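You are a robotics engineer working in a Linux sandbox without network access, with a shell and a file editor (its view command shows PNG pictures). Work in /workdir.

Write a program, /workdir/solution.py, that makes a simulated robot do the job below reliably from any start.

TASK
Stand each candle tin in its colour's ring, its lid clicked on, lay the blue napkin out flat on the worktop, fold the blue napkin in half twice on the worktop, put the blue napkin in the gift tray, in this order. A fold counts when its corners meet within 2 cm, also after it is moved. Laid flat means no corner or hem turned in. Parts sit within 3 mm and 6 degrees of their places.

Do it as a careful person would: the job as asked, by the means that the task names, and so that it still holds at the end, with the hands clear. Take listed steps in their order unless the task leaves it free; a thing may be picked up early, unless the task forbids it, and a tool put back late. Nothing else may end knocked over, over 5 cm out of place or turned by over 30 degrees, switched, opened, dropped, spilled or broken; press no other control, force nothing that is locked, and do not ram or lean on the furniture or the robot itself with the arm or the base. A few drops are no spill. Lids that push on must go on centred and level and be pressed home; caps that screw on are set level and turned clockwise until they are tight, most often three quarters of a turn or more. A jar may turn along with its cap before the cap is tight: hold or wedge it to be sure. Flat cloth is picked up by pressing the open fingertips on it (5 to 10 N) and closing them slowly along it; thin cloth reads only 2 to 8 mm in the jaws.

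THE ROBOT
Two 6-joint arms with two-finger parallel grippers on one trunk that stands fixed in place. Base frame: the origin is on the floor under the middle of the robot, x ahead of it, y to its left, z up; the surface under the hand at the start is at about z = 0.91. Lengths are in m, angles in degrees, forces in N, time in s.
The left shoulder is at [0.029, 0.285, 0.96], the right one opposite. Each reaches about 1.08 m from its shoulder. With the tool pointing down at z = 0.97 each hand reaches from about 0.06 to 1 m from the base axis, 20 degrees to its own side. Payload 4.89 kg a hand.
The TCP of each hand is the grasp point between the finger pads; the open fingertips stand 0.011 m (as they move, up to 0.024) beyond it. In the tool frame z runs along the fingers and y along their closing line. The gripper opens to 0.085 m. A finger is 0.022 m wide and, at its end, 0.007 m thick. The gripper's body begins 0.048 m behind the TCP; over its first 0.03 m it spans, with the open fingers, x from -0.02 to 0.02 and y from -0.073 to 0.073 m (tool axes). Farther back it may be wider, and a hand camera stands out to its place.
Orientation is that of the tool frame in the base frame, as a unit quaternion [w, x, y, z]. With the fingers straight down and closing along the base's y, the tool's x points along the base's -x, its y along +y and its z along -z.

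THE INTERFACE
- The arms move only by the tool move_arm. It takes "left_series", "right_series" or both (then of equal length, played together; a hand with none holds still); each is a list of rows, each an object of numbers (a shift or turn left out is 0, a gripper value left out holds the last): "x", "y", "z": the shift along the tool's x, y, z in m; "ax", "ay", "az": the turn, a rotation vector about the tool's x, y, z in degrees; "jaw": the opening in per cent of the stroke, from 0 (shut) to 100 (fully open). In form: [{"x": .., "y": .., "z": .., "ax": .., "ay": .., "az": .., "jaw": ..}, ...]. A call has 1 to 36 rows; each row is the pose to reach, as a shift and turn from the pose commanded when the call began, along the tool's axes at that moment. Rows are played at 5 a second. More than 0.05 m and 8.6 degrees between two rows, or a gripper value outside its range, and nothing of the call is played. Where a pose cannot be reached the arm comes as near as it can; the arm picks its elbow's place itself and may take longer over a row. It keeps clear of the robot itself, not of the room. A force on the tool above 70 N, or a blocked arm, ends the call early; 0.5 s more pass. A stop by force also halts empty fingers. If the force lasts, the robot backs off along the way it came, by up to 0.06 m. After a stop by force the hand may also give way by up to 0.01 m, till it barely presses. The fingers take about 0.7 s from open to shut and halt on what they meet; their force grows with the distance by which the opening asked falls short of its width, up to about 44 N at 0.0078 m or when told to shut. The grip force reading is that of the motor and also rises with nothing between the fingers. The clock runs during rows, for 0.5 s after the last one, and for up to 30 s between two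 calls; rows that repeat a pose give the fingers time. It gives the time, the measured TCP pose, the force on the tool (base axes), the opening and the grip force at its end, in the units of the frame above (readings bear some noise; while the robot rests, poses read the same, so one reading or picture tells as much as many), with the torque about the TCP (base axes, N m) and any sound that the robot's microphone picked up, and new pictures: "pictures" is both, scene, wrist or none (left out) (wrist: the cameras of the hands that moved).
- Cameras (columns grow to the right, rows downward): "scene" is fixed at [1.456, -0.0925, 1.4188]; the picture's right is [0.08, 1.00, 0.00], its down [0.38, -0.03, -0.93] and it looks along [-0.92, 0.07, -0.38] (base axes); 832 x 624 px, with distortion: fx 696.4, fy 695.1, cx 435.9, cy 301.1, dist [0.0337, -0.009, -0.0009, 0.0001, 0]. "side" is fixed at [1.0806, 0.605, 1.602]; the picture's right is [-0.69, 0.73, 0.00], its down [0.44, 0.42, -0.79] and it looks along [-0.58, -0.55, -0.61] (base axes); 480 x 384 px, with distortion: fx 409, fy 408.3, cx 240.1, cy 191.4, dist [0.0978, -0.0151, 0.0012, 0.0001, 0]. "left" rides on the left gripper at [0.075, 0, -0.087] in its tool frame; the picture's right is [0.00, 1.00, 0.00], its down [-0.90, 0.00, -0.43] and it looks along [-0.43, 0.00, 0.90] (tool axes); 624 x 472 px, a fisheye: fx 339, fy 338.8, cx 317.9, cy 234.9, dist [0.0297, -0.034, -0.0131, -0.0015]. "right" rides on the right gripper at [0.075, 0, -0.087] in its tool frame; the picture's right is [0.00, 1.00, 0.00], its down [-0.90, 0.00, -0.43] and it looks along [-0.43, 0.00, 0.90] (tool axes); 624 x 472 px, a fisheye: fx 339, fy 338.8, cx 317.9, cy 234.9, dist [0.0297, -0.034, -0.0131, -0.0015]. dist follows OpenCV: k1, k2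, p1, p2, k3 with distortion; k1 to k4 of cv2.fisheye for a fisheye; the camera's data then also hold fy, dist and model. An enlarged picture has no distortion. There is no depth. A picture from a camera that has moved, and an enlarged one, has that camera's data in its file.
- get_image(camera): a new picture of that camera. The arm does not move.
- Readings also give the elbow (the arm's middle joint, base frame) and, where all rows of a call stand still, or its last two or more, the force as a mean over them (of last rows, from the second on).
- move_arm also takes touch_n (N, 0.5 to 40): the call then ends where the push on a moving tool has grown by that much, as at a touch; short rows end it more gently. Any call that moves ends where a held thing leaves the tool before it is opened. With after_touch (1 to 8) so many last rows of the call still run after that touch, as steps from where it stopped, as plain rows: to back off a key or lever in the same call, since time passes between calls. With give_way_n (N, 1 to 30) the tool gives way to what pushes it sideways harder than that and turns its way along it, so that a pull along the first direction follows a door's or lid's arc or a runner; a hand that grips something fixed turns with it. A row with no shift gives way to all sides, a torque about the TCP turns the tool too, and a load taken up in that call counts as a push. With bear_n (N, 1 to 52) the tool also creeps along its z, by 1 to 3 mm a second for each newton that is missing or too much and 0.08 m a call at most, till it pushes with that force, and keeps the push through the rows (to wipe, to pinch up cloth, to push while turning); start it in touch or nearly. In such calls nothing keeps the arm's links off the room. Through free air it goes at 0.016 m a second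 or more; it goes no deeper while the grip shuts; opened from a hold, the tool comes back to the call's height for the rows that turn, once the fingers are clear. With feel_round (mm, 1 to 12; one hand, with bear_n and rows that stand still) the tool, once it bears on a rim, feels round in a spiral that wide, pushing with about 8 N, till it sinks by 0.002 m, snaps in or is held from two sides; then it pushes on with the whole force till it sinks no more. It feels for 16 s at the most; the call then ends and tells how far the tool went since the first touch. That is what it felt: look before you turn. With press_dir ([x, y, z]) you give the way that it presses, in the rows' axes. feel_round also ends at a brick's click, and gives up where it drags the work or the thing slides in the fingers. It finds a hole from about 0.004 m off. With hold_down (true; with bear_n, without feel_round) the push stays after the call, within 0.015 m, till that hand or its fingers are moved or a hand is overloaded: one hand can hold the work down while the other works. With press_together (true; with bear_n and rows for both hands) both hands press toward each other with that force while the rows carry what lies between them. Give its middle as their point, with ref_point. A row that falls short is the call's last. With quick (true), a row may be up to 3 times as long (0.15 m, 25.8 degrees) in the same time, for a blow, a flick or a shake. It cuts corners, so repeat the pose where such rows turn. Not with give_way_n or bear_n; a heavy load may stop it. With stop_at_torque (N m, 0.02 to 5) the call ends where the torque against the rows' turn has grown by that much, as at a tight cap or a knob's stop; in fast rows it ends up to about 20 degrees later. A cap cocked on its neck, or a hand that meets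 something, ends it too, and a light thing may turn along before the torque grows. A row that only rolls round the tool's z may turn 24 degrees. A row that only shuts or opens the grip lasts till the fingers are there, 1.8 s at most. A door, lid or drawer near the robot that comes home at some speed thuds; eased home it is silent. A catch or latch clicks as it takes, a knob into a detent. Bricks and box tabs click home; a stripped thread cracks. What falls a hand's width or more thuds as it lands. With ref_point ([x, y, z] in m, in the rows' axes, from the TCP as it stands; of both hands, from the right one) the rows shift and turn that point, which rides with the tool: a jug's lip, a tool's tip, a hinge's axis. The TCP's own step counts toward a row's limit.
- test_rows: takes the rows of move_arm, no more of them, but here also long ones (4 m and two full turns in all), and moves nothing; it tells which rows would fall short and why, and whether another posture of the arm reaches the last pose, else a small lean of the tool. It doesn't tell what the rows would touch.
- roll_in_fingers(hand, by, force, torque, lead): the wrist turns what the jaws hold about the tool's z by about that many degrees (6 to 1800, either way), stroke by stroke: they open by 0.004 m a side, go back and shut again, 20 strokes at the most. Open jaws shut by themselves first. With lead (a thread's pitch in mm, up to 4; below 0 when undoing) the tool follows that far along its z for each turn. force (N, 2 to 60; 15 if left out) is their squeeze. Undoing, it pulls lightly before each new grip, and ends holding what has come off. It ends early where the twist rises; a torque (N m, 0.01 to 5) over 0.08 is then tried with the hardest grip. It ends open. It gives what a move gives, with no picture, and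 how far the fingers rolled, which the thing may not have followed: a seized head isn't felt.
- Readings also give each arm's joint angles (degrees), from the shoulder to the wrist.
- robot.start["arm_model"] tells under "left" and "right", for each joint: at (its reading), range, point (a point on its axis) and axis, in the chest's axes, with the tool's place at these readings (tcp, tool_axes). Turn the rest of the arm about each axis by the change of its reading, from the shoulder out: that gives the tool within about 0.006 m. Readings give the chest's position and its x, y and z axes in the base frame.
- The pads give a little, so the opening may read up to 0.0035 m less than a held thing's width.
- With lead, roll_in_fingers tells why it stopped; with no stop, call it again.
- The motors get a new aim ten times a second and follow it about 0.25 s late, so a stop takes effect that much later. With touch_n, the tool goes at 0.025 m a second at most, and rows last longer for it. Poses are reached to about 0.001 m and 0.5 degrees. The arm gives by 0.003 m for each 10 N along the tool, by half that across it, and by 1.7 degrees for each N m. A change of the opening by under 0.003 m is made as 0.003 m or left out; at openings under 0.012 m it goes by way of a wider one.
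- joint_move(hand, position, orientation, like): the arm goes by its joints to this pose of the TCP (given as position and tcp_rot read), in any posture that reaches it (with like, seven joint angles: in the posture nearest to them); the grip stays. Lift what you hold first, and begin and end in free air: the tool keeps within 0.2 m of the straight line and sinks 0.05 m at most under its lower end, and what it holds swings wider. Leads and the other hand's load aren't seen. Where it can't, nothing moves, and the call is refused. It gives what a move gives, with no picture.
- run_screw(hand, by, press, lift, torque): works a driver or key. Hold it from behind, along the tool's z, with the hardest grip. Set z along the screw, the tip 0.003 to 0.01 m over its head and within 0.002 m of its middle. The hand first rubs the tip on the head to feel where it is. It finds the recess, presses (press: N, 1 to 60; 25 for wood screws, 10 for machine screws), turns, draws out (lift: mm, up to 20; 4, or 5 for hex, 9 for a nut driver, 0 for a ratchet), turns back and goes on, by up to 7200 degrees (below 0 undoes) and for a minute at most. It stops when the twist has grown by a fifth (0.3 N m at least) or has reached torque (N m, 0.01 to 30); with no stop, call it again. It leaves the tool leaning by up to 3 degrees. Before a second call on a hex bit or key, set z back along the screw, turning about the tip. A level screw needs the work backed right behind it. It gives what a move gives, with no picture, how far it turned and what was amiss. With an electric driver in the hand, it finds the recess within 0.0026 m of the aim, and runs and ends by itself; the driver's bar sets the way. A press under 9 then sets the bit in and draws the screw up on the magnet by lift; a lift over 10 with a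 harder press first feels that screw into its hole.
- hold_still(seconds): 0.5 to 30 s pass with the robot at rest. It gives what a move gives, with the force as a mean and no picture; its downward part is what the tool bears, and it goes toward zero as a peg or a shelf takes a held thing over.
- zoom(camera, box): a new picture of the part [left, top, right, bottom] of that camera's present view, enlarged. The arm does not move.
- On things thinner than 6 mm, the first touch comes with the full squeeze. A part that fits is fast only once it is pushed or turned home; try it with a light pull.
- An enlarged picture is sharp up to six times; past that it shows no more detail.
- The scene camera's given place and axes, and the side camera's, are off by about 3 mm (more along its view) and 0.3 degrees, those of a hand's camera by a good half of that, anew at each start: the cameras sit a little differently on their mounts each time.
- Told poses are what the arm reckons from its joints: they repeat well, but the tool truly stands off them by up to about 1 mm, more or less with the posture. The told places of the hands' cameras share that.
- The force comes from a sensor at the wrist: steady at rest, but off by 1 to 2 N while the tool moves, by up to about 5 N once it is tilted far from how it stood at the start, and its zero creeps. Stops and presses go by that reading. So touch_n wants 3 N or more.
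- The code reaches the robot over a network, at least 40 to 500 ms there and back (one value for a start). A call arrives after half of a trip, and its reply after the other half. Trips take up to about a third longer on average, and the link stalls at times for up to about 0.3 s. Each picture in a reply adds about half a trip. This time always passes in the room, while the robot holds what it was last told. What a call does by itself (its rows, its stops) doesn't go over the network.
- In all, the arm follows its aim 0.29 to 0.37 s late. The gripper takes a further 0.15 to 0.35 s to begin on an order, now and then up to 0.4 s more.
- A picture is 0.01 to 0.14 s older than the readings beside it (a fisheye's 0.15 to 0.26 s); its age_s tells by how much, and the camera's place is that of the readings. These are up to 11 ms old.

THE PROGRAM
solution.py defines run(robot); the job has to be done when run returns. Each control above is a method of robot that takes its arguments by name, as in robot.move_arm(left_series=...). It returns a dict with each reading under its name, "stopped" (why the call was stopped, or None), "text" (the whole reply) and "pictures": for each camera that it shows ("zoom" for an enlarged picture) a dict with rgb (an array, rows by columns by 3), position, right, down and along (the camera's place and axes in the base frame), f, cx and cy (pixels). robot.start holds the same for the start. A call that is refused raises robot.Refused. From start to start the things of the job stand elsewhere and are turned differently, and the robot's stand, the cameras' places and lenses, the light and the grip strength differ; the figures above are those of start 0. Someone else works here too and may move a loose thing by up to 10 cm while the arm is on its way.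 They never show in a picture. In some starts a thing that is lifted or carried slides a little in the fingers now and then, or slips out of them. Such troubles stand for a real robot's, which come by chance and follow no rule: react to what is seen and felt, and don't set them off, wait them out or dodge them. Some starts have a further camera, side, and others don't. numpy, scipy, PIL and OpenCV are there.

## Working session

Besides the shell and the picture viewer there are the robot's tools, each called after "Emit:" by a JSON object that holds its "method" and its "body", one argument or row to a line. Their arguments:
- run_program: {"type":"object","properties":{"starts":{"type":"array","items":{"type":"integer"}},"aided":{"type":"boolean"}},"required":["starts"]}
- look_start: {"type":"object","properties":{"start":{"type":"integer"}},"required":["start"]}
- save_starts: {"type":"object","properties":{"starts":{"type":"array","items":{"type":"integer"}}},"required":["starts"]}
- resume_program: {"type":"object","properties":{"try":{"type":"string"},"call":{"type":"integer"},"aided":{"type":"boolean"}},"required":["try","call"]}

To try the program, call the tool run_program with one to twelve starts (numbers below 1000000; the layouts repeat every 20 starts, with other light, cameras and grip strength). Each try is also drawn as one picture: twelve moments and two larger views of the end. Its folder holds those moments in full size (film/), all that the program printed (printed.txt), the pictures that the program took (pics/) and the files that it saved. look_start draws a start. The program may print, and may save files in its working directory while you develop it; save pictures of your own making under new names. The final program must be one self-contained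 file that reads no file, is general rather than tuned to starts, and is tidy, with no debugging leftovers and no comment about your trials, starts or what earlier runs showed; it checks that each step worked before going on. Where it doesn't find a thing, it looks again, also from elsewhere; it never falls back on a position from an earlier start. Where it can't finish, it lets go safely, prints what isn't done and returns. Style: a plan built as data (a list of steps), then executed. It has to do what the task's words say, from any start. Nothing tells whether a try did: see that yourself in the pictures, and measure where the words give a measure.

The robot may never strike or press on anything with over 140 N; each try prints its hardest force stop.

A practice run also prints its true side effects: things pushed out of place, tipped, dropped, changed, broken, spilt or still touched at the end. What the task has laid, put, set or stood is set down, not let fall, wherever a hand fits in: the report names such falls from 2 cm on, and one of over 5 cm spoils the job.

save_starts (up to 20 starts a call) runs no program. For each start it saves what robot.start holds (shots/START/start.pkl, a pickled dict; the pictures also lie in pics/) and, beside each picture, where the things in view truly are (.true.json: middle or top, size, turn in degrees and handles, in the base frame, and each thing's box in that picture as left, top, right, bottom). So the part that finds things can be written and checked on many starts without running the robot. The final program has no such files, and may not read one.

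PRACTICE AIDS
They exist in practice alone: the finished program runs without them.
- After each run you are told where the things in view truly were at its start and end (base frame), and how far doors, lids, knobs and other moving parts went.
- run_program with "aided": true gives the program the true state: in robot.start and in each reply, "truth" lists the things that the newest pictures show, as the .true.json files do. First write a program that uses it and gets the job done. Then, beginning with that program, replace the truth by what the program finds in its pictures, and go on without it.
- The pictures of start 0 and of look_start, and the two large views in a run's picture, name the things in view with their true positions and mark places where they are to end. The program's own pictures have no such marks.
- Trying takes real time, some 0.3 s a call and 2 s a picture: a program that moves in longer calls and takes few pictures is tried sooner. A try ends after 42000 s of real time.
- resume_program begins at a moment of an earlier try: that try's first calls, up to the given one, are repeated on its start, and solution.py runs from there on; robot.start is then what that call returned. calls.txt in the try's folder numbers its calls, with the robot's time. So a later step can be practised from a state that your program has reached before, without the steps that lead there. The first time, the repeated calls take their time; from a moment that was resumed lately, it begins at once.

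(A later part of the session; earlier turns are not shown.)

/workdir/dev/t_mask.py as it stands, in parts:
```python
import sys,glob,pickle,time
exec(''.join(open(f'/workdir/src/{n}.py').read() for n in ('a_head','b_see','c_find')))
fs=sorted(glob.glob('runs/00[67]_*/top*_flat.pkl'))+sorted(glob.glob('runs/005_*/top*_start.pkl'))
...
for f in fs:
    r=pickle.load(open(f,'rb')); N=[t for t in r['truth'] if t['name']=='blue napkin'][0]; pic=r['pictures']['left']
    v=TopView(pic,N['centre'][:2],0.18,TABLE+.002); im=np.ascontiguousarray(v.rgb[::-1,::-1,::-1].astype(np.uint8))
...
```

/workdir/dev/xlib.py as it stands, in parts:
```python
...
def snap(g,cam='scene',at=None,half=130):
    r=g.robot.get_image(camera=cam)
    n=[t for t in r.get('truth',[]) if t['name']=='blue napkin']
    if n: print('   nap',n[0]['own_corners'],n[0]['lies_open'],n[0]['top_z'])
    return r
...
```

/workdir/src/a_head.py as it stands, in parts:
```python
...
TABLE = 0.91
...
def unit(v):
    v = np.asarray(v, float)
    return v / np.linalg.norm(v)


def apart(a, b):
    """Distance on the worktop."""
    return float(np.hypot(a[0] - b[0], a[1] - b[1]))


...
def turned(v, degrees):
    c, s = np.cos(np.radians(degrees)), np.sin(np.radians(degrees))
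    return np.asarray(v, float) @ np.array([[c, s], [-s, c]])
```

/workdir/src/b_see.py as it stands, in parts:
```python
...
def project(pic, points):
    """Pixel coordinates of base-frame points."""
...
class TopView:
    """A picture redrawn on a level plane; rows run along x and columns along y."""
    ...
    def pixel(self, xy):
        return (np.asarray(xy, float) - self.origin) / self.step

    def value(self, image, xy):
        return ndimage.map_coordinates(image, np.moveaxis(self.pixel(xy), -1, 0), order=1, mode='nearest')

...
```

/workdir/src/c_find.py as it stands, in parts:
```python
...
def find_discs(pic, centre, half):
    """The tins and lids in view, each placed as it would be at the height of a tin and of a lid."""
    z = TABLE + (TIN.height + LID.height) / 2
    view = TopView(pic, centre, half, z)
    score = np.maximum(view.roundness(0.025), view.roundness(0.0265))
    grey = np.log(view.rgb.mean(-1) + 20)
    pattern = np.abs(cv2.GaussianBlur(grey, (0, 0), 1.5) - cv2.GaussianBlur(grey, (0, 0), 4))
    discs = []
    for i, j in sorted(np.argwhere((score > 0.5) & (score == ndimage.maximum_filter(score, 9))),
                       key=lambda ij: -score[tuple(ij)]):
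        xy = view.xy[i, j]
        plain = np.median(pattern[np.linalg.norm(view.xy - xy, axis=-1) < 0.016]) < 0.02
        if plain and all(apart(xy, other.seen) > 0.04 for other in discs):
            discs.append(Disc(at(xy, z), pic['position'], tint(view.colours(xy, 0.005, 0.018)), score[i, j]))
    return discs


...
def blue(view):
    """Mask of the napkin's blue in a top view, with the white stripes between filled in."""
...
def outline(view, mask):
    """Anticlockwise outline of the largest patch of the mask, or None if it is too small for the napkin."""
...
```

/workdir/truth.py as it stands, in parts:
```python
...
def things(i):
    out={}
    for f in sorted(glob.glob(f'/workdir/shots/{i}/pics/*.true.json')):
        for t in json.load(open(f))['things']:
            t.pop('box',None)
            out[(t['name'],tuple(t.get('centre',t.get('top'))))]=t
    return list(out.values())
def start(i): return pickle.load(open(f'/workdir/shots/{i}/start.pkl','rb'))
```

View /workdir/v/t.jpg

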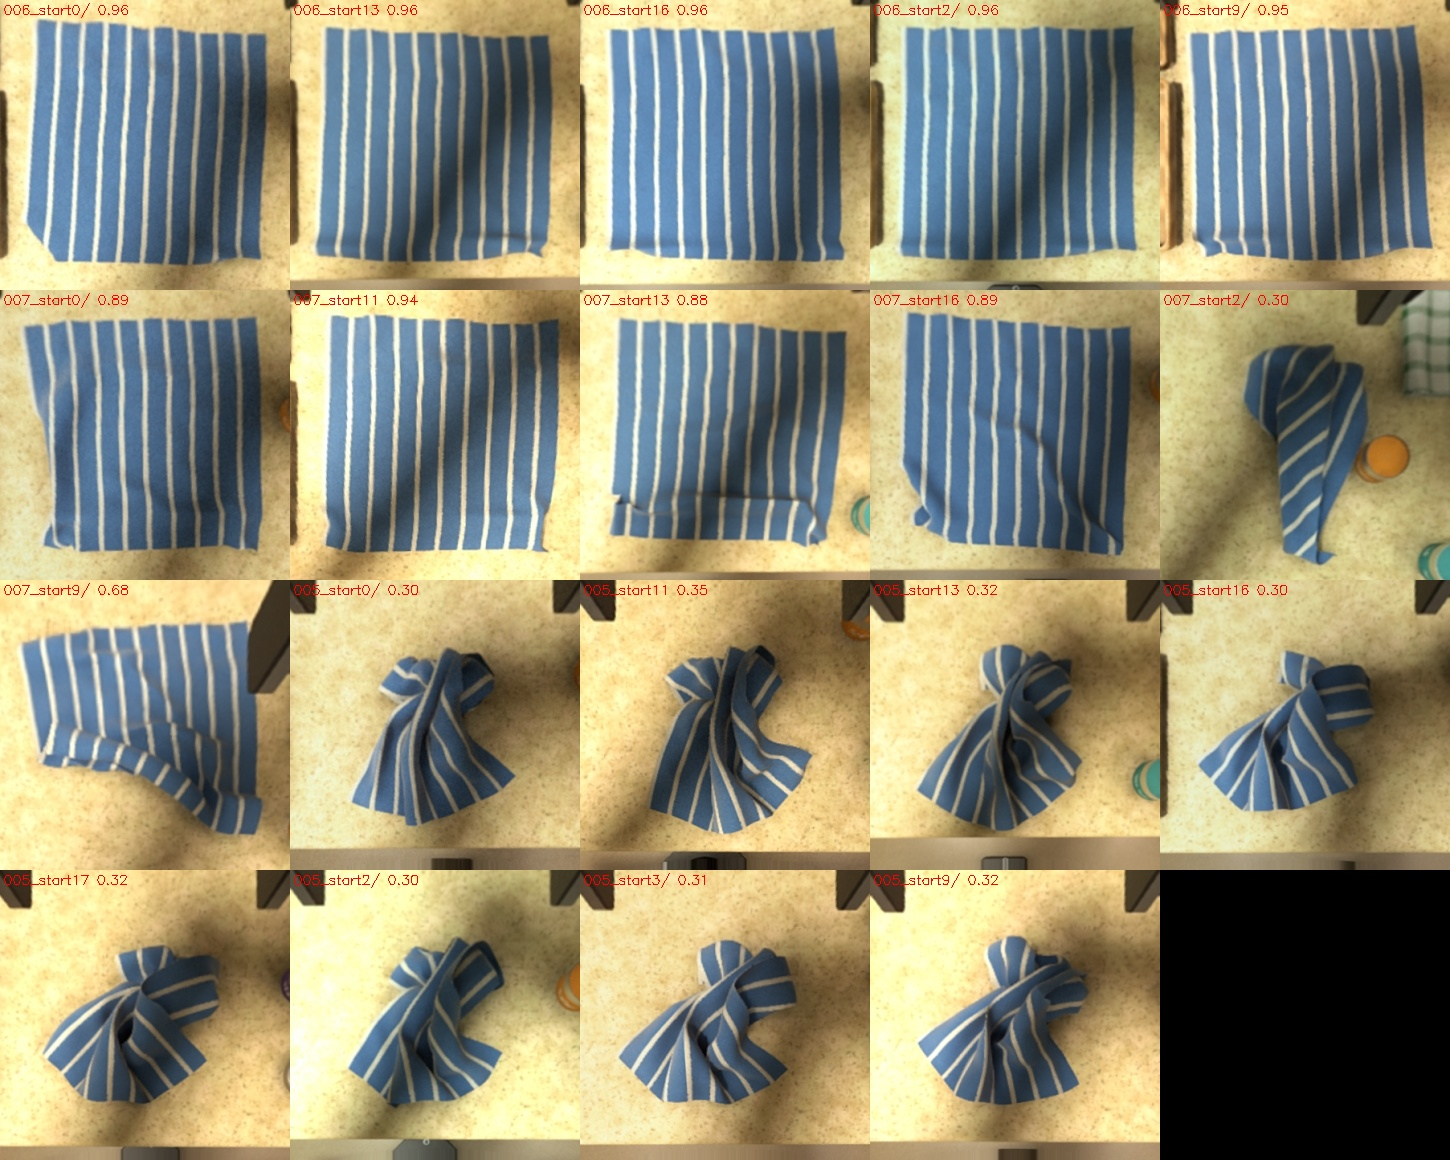

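```bash
cd /workdir && cat >> src/c_find.py <<'EOF'

# A corner of the outline: its edges run to the next and the previous corner anticlockwise.
Corner = namedtuple('Corner', 'xy ahead behind striped_ahead arc score')


def find_corners(view, points):
    """The places on the outline that look like a flat corner of the napkin, the likeliest first."""
    arc = np.append(0, np.cumsum(np.linalg.norm(np.diff(points, axis=0), axis=1)))
    steps = np.arange(0, arc[-1], 0.001)
    points = np.stack([np.interp(steps, arc, points[:, k]) for k in (0, 1)], 1)
    tone = cv2.GaussianBlur(np.log((view.rgb[..., 0] + 10) / (view.rgb[..., 2] + 10)), (0, 0), 0.001 / view.step)
    gx, gy = np.gradient(tone)
    corners = []
    for i in range(0, len(points), 2):
        edges = [points[(i + way * np.arange(4, 34)) % len(points)] for way in (1, -1)]
        ahead, behind = (unit(edge[15:].mean(0) - edge[:15].mean(0)) for edge in edges)
        angle = np.degrees(np.arctan2(turned(ahead, 90) @ behind, ahead @ behind))
        if not 55 < angle < 135:
            continue
        bent = sum(np.std(edge @ turned(way, 90)) for edge, way in zip(edges, (ahead, behind)))
        reach = np.linalg.solve(np.array([ahead, -behind]).T, edges[1].mean(0) - edges[0].mean(0))
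        xy = edges[0].mean(0) + ahead * reach[0]
        inside = xy + np.mgrid[0.008:0.04:0.001, 0.008:0.04:0.001].reshape(2, -1).T @ [ahead, behind]
        slopes = view.value(gx, inside) + 1j * view.value(gy, inside)
        stripes = np.sum(slopes ** 2) / np.sum(np.abs(slopes) ** 2)
        along = [-(stripes * complex(*way).conjugate() ** 2).real for way in (ahead, behind)]
        score = max(along) - abs(angle - 90) / 120 - bent / 0.005 - apart(xy, points[i]) / 0.03
        corners.append(Corner(xy, ahead, behind, along[0] > along[1], steps[i] / arc[-1], score))
    best = []
    for corner in sorted(corners, key=lambda c: -c.score):
        if all(apart(corner.xy, other.xy) > 0.03 for other in best):
            best.append(corner)
    return best

EOF
cat > dev/t_corner.py <<'EOF'
import sys,glob,pickle,time
exec(''.join(open(f'/workdir/src/{n}.py').read() for n in ('a_head','b_see','c_find')))
sys.path.insert(0,'/workdir'); import truth as TR
def arr(p): return dict(p,**{k:np.array(p[k]) for k in ('position','right','down','along')})
data={}
for s in range(20):
    N=[t for t in TR.things(s) if t['name']=='blue napkin'][0]; c=np.array(N['centre']); best=None
    for h in ('left','right'):
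        p=arr(TR.start(s)['pictures'][h]); uv=project(p,c+[[.1,0,0],[-.11,0,0],[0,.12,0],[0,-.12,0]]); m=min(uv[:,1].min(),300-uv[:,1].max(),uv[:,0].min(),624-uv[:,0].max())
        if best is None or m>best[0]: best=(m,p)
    data[s]=(best[1],N)
for f in sorted(glob.glob('runs/009_*')):
    s=int(f.split('start')[1])%20
    for q in sorted(glob.glob(f+'/q00[4-7].pkl')):
        p=pickle.load(open(q,'rb'))
        if p.get('model')=='fisheye' and p['hand']=='left' and p['position'][1]<.25: p['rgb']=cv2.imdecode(p['png'],1); data[s]=(p,data[s][1]); break
for f in sorted(glob.glob('runs/00[57]_*/top*_start.pkl')):
    r=pickle.load(open(f,'rb')); s=int(f.split('start')[1].split('/')[0]); data[s]=(r['pictures']['left'],data[s][1])
ims=[]
for s,(pic,N) in sorted(data.items()):
    v=TopView(pic,N['centre'][:2],0.145,TABLE+.002); P=outline(v,blue(v)); im=np.ascontiguousarray(v.rgb[::-1,::-1,::-1].astype(np.uint8))
    px=lambda p: tuple(int(a) for a in (290-v.pixel(p))[::-1])
    for k in N['own_corners']: cv2.circle(im,px(k[:2]),3,(0,255,0),-1)
    if P is not None:
        for c in find_corners(v,P)[:4]:
            for d in (c.ahead,c.behind): cv2.line(im,px(c.xy),px(c.xy+d*.02),(0,0,255),1)
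            cv2.putText(im,'%.2f%s'%(c.score,'ab'[not c.striped_ahead]),px(c.xy+[-.012,.02]),0,.45,(0,0,200),1)
    cv2.putText(im,str(s),(3,14),0,.5,(0,0,255),1); ims.append(im)
cv2.imwrite('v/t.jpg',np.vstack([np.hstack(ims[r:r+5]) for r in range(0,len(ims),5)]))
EOF
sed -i "s/'ab'\[not c.striped_ahead\]/'ab'[int(not c.striped_ahead)]/" dev/t_corner.py; time python3 dev/t_corner.py
```

```text
real	0m3.606s
user	0m3.265s
sys	0m0.433s
```

View /workdir/v/t.jpg

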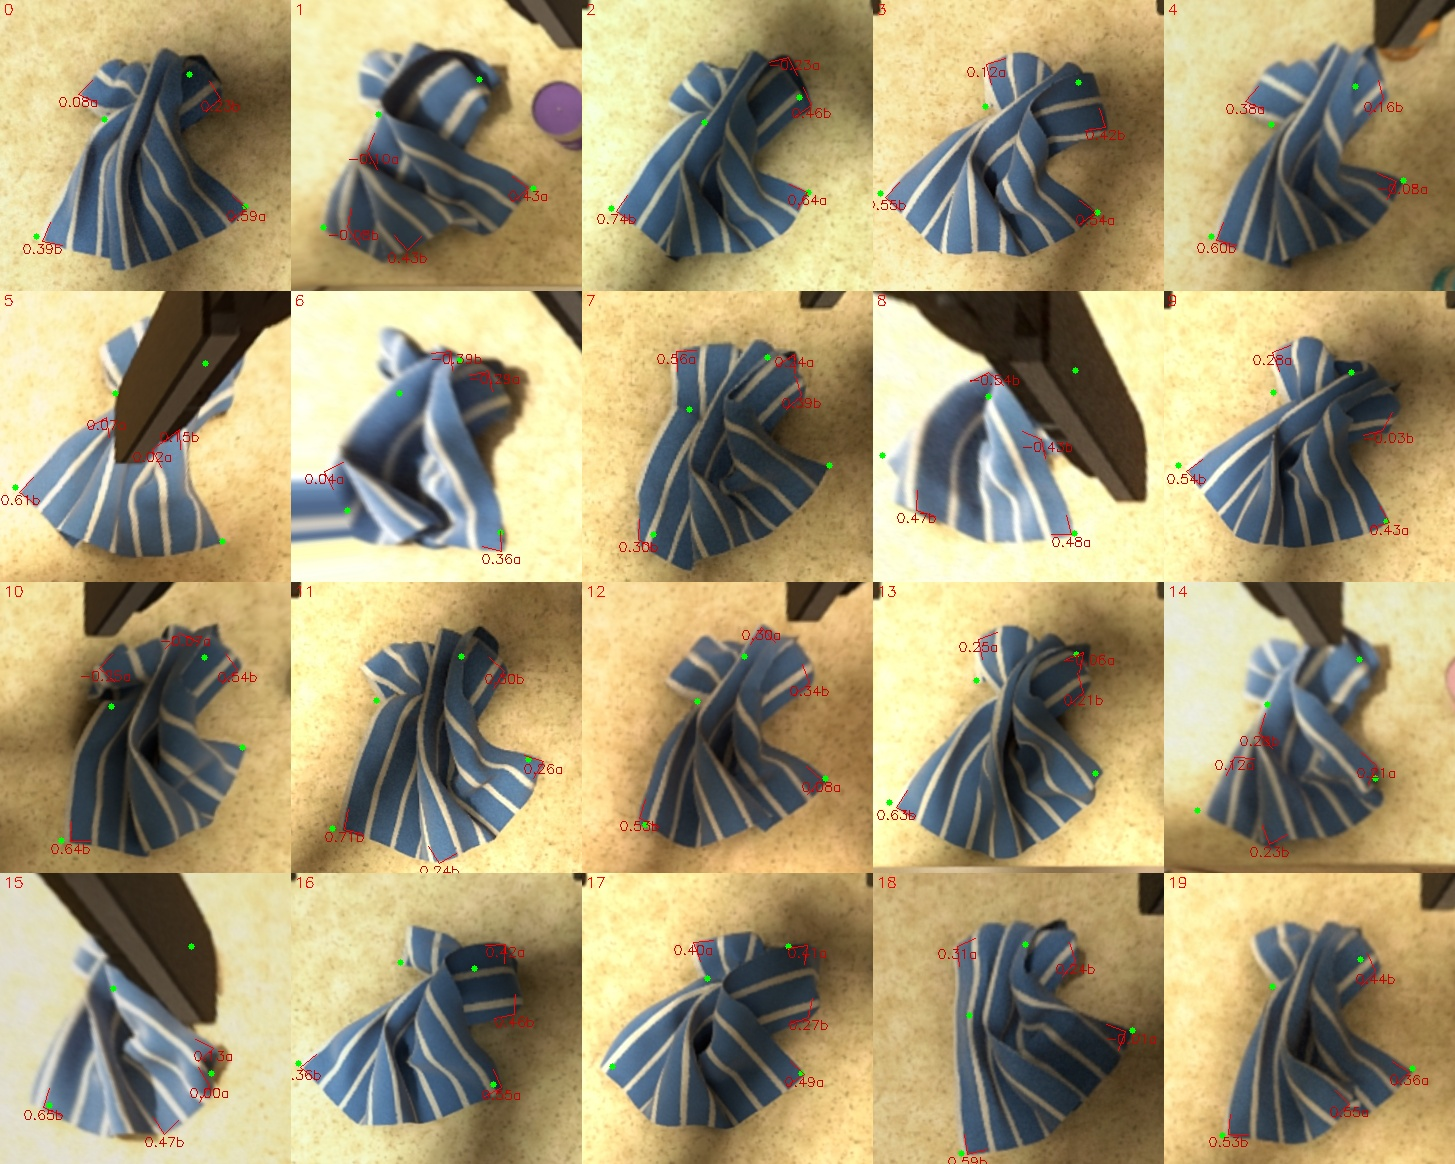

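```bash
cd /workdir && ls -la . src dev && cat src/a_head.py src/b_see.py
```

```text
.:
total 100
drwxr-xr-x  9 agent agent  4096 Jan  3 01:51 .
drwxr-xr-x 22 root  root   4096 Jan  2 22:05 ..
drwxr-xr-x  2 agent agent  4096 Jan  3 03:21 dev
-rw-r--r--  1 agent agent   996 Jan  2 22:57 geo.py
drwxr-xr-x  2 agent agent  4096 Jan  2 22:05 pics
-rw-r--r--  1 agent agent   691 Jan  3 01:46 pk.py
-rw-r--r--  1 agent agent   630 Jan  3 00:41 rows.py
drwxr-xr-x 38 agent agent  4096 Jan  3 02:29 runs
-rw-r--r--  1 agent agent   921 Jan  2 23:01 sheet.py
drwxr-xr-x 22 agent agent  4096 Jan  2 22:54 shots
-rw-r--r--  1 agent agent 37402 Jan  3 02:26 solution.py
drwxr-xr-x  2 agent agent  4096 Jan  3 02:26 src
drwxr-xr-x  3 agent agent  4096 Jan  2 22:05 start0
-rw-r--r--  1 agent agent   385 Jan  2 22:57 truth.py
drwxr-xr-x  2 agent agent  4096 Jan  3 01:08 v

dev:
total 88
drwxr-xr-x 2 agent agent  4096 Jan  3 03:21 .
drwxr-xr-x 9 agent agent  4096 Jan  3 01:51 ..
-rw-r--r-- 1 agent agent   941 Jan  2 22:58 e1.py
-rw-r--r-- 1 agent agent  1075 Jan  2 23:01 e2.py
-rw-r--r-- 1 agent agent  1643 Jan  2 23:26 e3.py
-rw-r--r-- 1 agent agent  4057 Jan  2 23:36 e4.py
-rw-r--r-- 1 agent agent  4071 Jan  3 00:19 e5.py
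-rw-r--r-- 1 agent agent  4966 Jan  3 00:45 e6.py
-rw-r--r-- 1 agent agent  6300 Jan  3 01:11 e7.py
-rw-r--r-- 1 agent agent  1777 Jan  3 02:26 hook.py
-rw-r--r-- 1 agent agent  1484 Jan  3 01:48 prof.py
-rw-r--r-- 1 agent agent   538 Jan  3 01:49 sv.py
-rw-r--r-- 1 agent agent  1897 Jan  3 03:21 t_corner.py
-rw-r--r-- 1 agent agent  1975 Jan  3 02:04 t_det.py
-rw-r--r-- 1 agent agent  1147 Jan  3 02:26 t_det2.py
-rw-r--r-- 1 agent agent  1321 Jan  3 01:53 t_fit.py
-rw-r--r-- 1 agent agent   744 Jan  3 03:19 t_mask.py
-rw-r--r-- 1 agent agent 11732 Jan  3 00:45 xlib.py

src:
total 64
drwxr-xr-x 2 agent agent 4096 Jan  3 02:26 .
drwxr-xr-x 9 agent agent 4096 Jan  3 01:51 ..
-rw-r--r-- 1 agent agent 1581 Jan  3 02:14 a_head.py
-rw-r--r-- 1 agent agent 5224 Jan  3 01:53 b_see.py
-rw-r--r-- 1 agent agent 6383 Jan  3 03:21 c_find.py
-rw-r--r-- 1 agent agent 8405 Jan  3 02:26 d_arms.py
-rw-r--r-- 1 agent agent 6531 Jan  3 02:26 e_bench.py
-rw-r--r-- 1 agent agent 8198 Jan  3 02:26 f_tins.py
-rw-r--r-- 1 agent agent 1285 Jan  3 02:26 z_run.py
"""Pack the gift tray: tins into their rings, lids on, napkin flattened, folded twice and put in."""
import itertools
from collections import namedtuple

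import cv2
import numpy as np
from scipy import ndimage, optimize
from scipy.spatial.transform import Rotation

TABLE = 0.91
HANDS = ('left', 'right')
SIDE = {'left': 1, 'right': -1}

# A round thing: its height, its outer radius, and its visible edges as (radius, depth under its top).
Shape = namedtuple('Shape', 'height radius edges')
TIN = Shape(0.034, 0.025, ((0.0241, 0.0), (0.0250, 0.0)))
LID = Shape(0.012, 0.028, ((0.0261, 0.0), (0.0275, 0.0013)))
RING = Shape(0.008, 0.030, ((0.0298, 0.0), (0.0272, 0.0), (0.0259, 0.008)))
COLOURS = {'teal': (-0.6, 0.0), 'orange': (0.2, -0.8), 'purple': (0.2, 0.6), 'pink': (0.2, 0.1)}  # as tints

# The gift tray, from the middle of its four rings.
SLOTS = np.array([[-0.048, -0.037], [-0.048, 0.037], [0.048, -0.037], [0.048, 0.037]])
NAPKIN_BED = np.array([0.0, -0.173])
TRAY_HALF = 0.103
TRAY_FLOOR = TABLE + 0.005
RING_TOP = TRAY_FLOOR + RING.height
TIN_TOP = TRAY_FLOOR + TIN.height
LID_TOP = TIN_TOP + 0.002


class Trouble(Exception):
    """A step did not work out."""


def unit(v):
    v = np.asarray(v, float)
    return v / np.linalg.norm(v)


def apart(a, b):
    """Distance on the worktop."""
    return float(np.hypot(a[0] - b[0], a[1] - b[1]))


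def at(xy, z):
    return np.array([xy[0], xy[1], z], float)


def turned(v, degrees):
    c, s = np.cos(np.radians(degrees)), np.sin(np.radians(degrees))
    return np.asarray(v, float) @ np.array([[c, s], [-s, c]])


# ---------------------------------------------------------------- pictures

def project(pic, points):
    """Pixel coordinates of base-frame points."""
    d = np.asarray(points, float) - pic['position']
    x, y, z = d @ pic['right'], d @ pic['down'], d @ pic['along']
    if pic.get('model') == 'fisheye':
        k, r = pic['dist'], np.maximum(np.hypot(x, y), 1e-9)
        t = np.minimum(np.arctan2(r, z), 1.25)
        scale = t * (1 + k[0] * t ** 2 + k[1] * t ** 4 + k[2] * t ** 6 + k[3] * t ** 8) / r
    else:
        scale = 1 / np.maximum(z, 1e-6)
    return np.stack([pic['f'] * x * scale + pic['cx'], pic.get('fy', pic['f']) * y * scale + pic['cy']], -1)


def sample(pic, image, points):
    """Values of an image of this picture's size at a two-dimensional array of base-frame points."""
    uv = project(pic, points).astype(np.float32)
    return cv2.remap(image, uv[..., 0], uv[..., 1], cv2.INTER_LINEAR, borderMode=cv2.BORDER_REPLICATE)


class TopView:
    """A picture redrawn on a level plane; rows run along x and columns along y."""

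    def __init__(self, pic, centre, half, z, step=0.001):
        self.step = step
        self.origin = np.asarray(centre[:2], float) - half
        n = np.round(2 * np.broadcast_to(half, 2) / step).astype(int) + 1
        self.xy = self.origin + step * np.stack(np.mgrid[:n[0], :n[1]], -1)
        points = np.dstack([self.xy, np.full(n, z)])
        self.rgb = sample(pic, pic['rgb'], points).astype(np.float32)
        uv = project(pic, points)
        size = np.array(pic['rgb'].shape[1::-1])
        self.seen = np.all((uv > 1) & (uv < size - 2), -1)

    def pixel(self, xy):
        return (np.asarray(xy, float) - self.origin) / self.step

    def value(self, image, xy):
        return ndimage.map_coordinates(image, np.moveaxis(self.pixel(xy), -1, 0), order=1, mode='nearest')

    def roundness(self, radius):
        """For each pixel, how much of a circle of this radius about it lies along an edge (0 to 1)."""
        tone = cv2.GaussianBlur(np.log(self.rgb + 20), (0, 0), 0.001 / self.step)
        gx, gy = (g * (0.001 / self.step) for g in np.gradient(tone, axis=(0, 1)))
        xx, xy, yy = (gx * gx).sum(-1), (gx * gy).sum(-1), (gy * gy).sum(-1)
        weight = self.seen / (xx + yy + 0.025 ** 2)
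        total = np.zeros(xx.shape, np.float32)
        angles = np.linspace(0, 2 * np.pi, 36, endpoint=False)
        for a in angles:
            along = ((xx - yy) * np.cos(2 * a) + 2 * xy * np.sin(2 * a)) * weight
            shift = np.float32([[1, 0, -radius * np.sin(a) / self.step], [0, 1, -radius * np.cos(a) / self.step]])
            total += cv2.warpAffine(along.astype(np.float32), shift, total.shape[::-1])
        return total / len(angles)

    def colours(self, xy, inner, outer):
        r = np.linalg.norm(self.xy - xy[:2], axis=-1)
        return self.rgb[(r >= inner) & (r <= outer)]


def fit_circle(pic, guess, shape, reach=0.007, depth=0.008, hinge=None):
    """Fit a round thing near the guess. Gives the middle of its top (the height follows from its size),
    its tilt about the hinge axis in degrees, and how clearly it stands out (0 to 1)."""
    angles = np.linspace(0, 2 * np.pi, 72, endpoint=False)
    spokes = np.stack([np.cos(angles), np.sin(angles), 0 * angles], -1)
    rim = np.concatenate([spokes * r - [0, 0, drop] for r, drop in shape.edges])
    out = np.tile(spokes, (len(shape.edges), 1))
    ray = guess - pic['position']
    axes = np.array([[1, 0, 0], [0, 1, 0], ray / ray[2]])
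    tone = np.log(pic['rgb'].astype(np.float32) + 20)

    def scorer(width):
        soft = cv2.GaussianBlur(tone, (0, 0), max(0.7 * width * pic['f'] / np.linalg.norm(ray), 0.5))

        def score(shifts, tilt=0.0):
            lean = Rotation.identity() if hinge is None else Rotation.from_rotvec(hinge * tilt, degrees=True)
            points = (guess + np.atleast_2d(shifts) @ axes)[:, None] + lean.apply(rim)
            jump = sample(pic, soft, points + out * width) - sample(pic, soft, points - out * width)
            jump = np.linalg.norm(jump, axis=-1)
            return (jump / (jump + 0.15)).mean(-1)
        return score

    def grid(side, high, step):
        xy, z = np.arange(-side, side + 1e-9, step), np.arange(-high, high + 1e-9, 3 * step)
        return np.array(list(itertools.product(xy, xy, z)))

    coarse, fine = scorer(0.0007), scorer(0.00025)
    wide, close = grid(reach, depth, 0.0007), grid(0.001, 0.006, 0.00025)
    fits = []
    for tilt in (0,) if hinge is None else range(-12, 13, 3):
        shifts = wide[np.argmax(coarse(wide, tilt))] + close
        first = np.append(shifts[np.argmax(fine(shifts, tilt))] * 1000, tilt)
        simplex = first + np.vstack([np.zeros(4), np.diag([0.2, 0.2, 0.6, 1.0])])
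        fits.append(optimize.minimize(lambda v: -fine(v[:3] / 1000, v[3])[0], first, method='Nelder-Mead',
                                      options=dict(initial_simplex=simplex, xatol=0.05, fatol=1e-4)))
    best = min(fits, key=lambda fit: fit.fun)
    shift, tilt = best.x[:3] / 1000, 0.0 if hinge is None else best.x[3]
    beside = np.median(fine(shift + 0.0035 * spokes[::6], tilt))
    return guess + shift @ axes, tilt, float(1 - beside / max(-best.fun, 1e-6))
```

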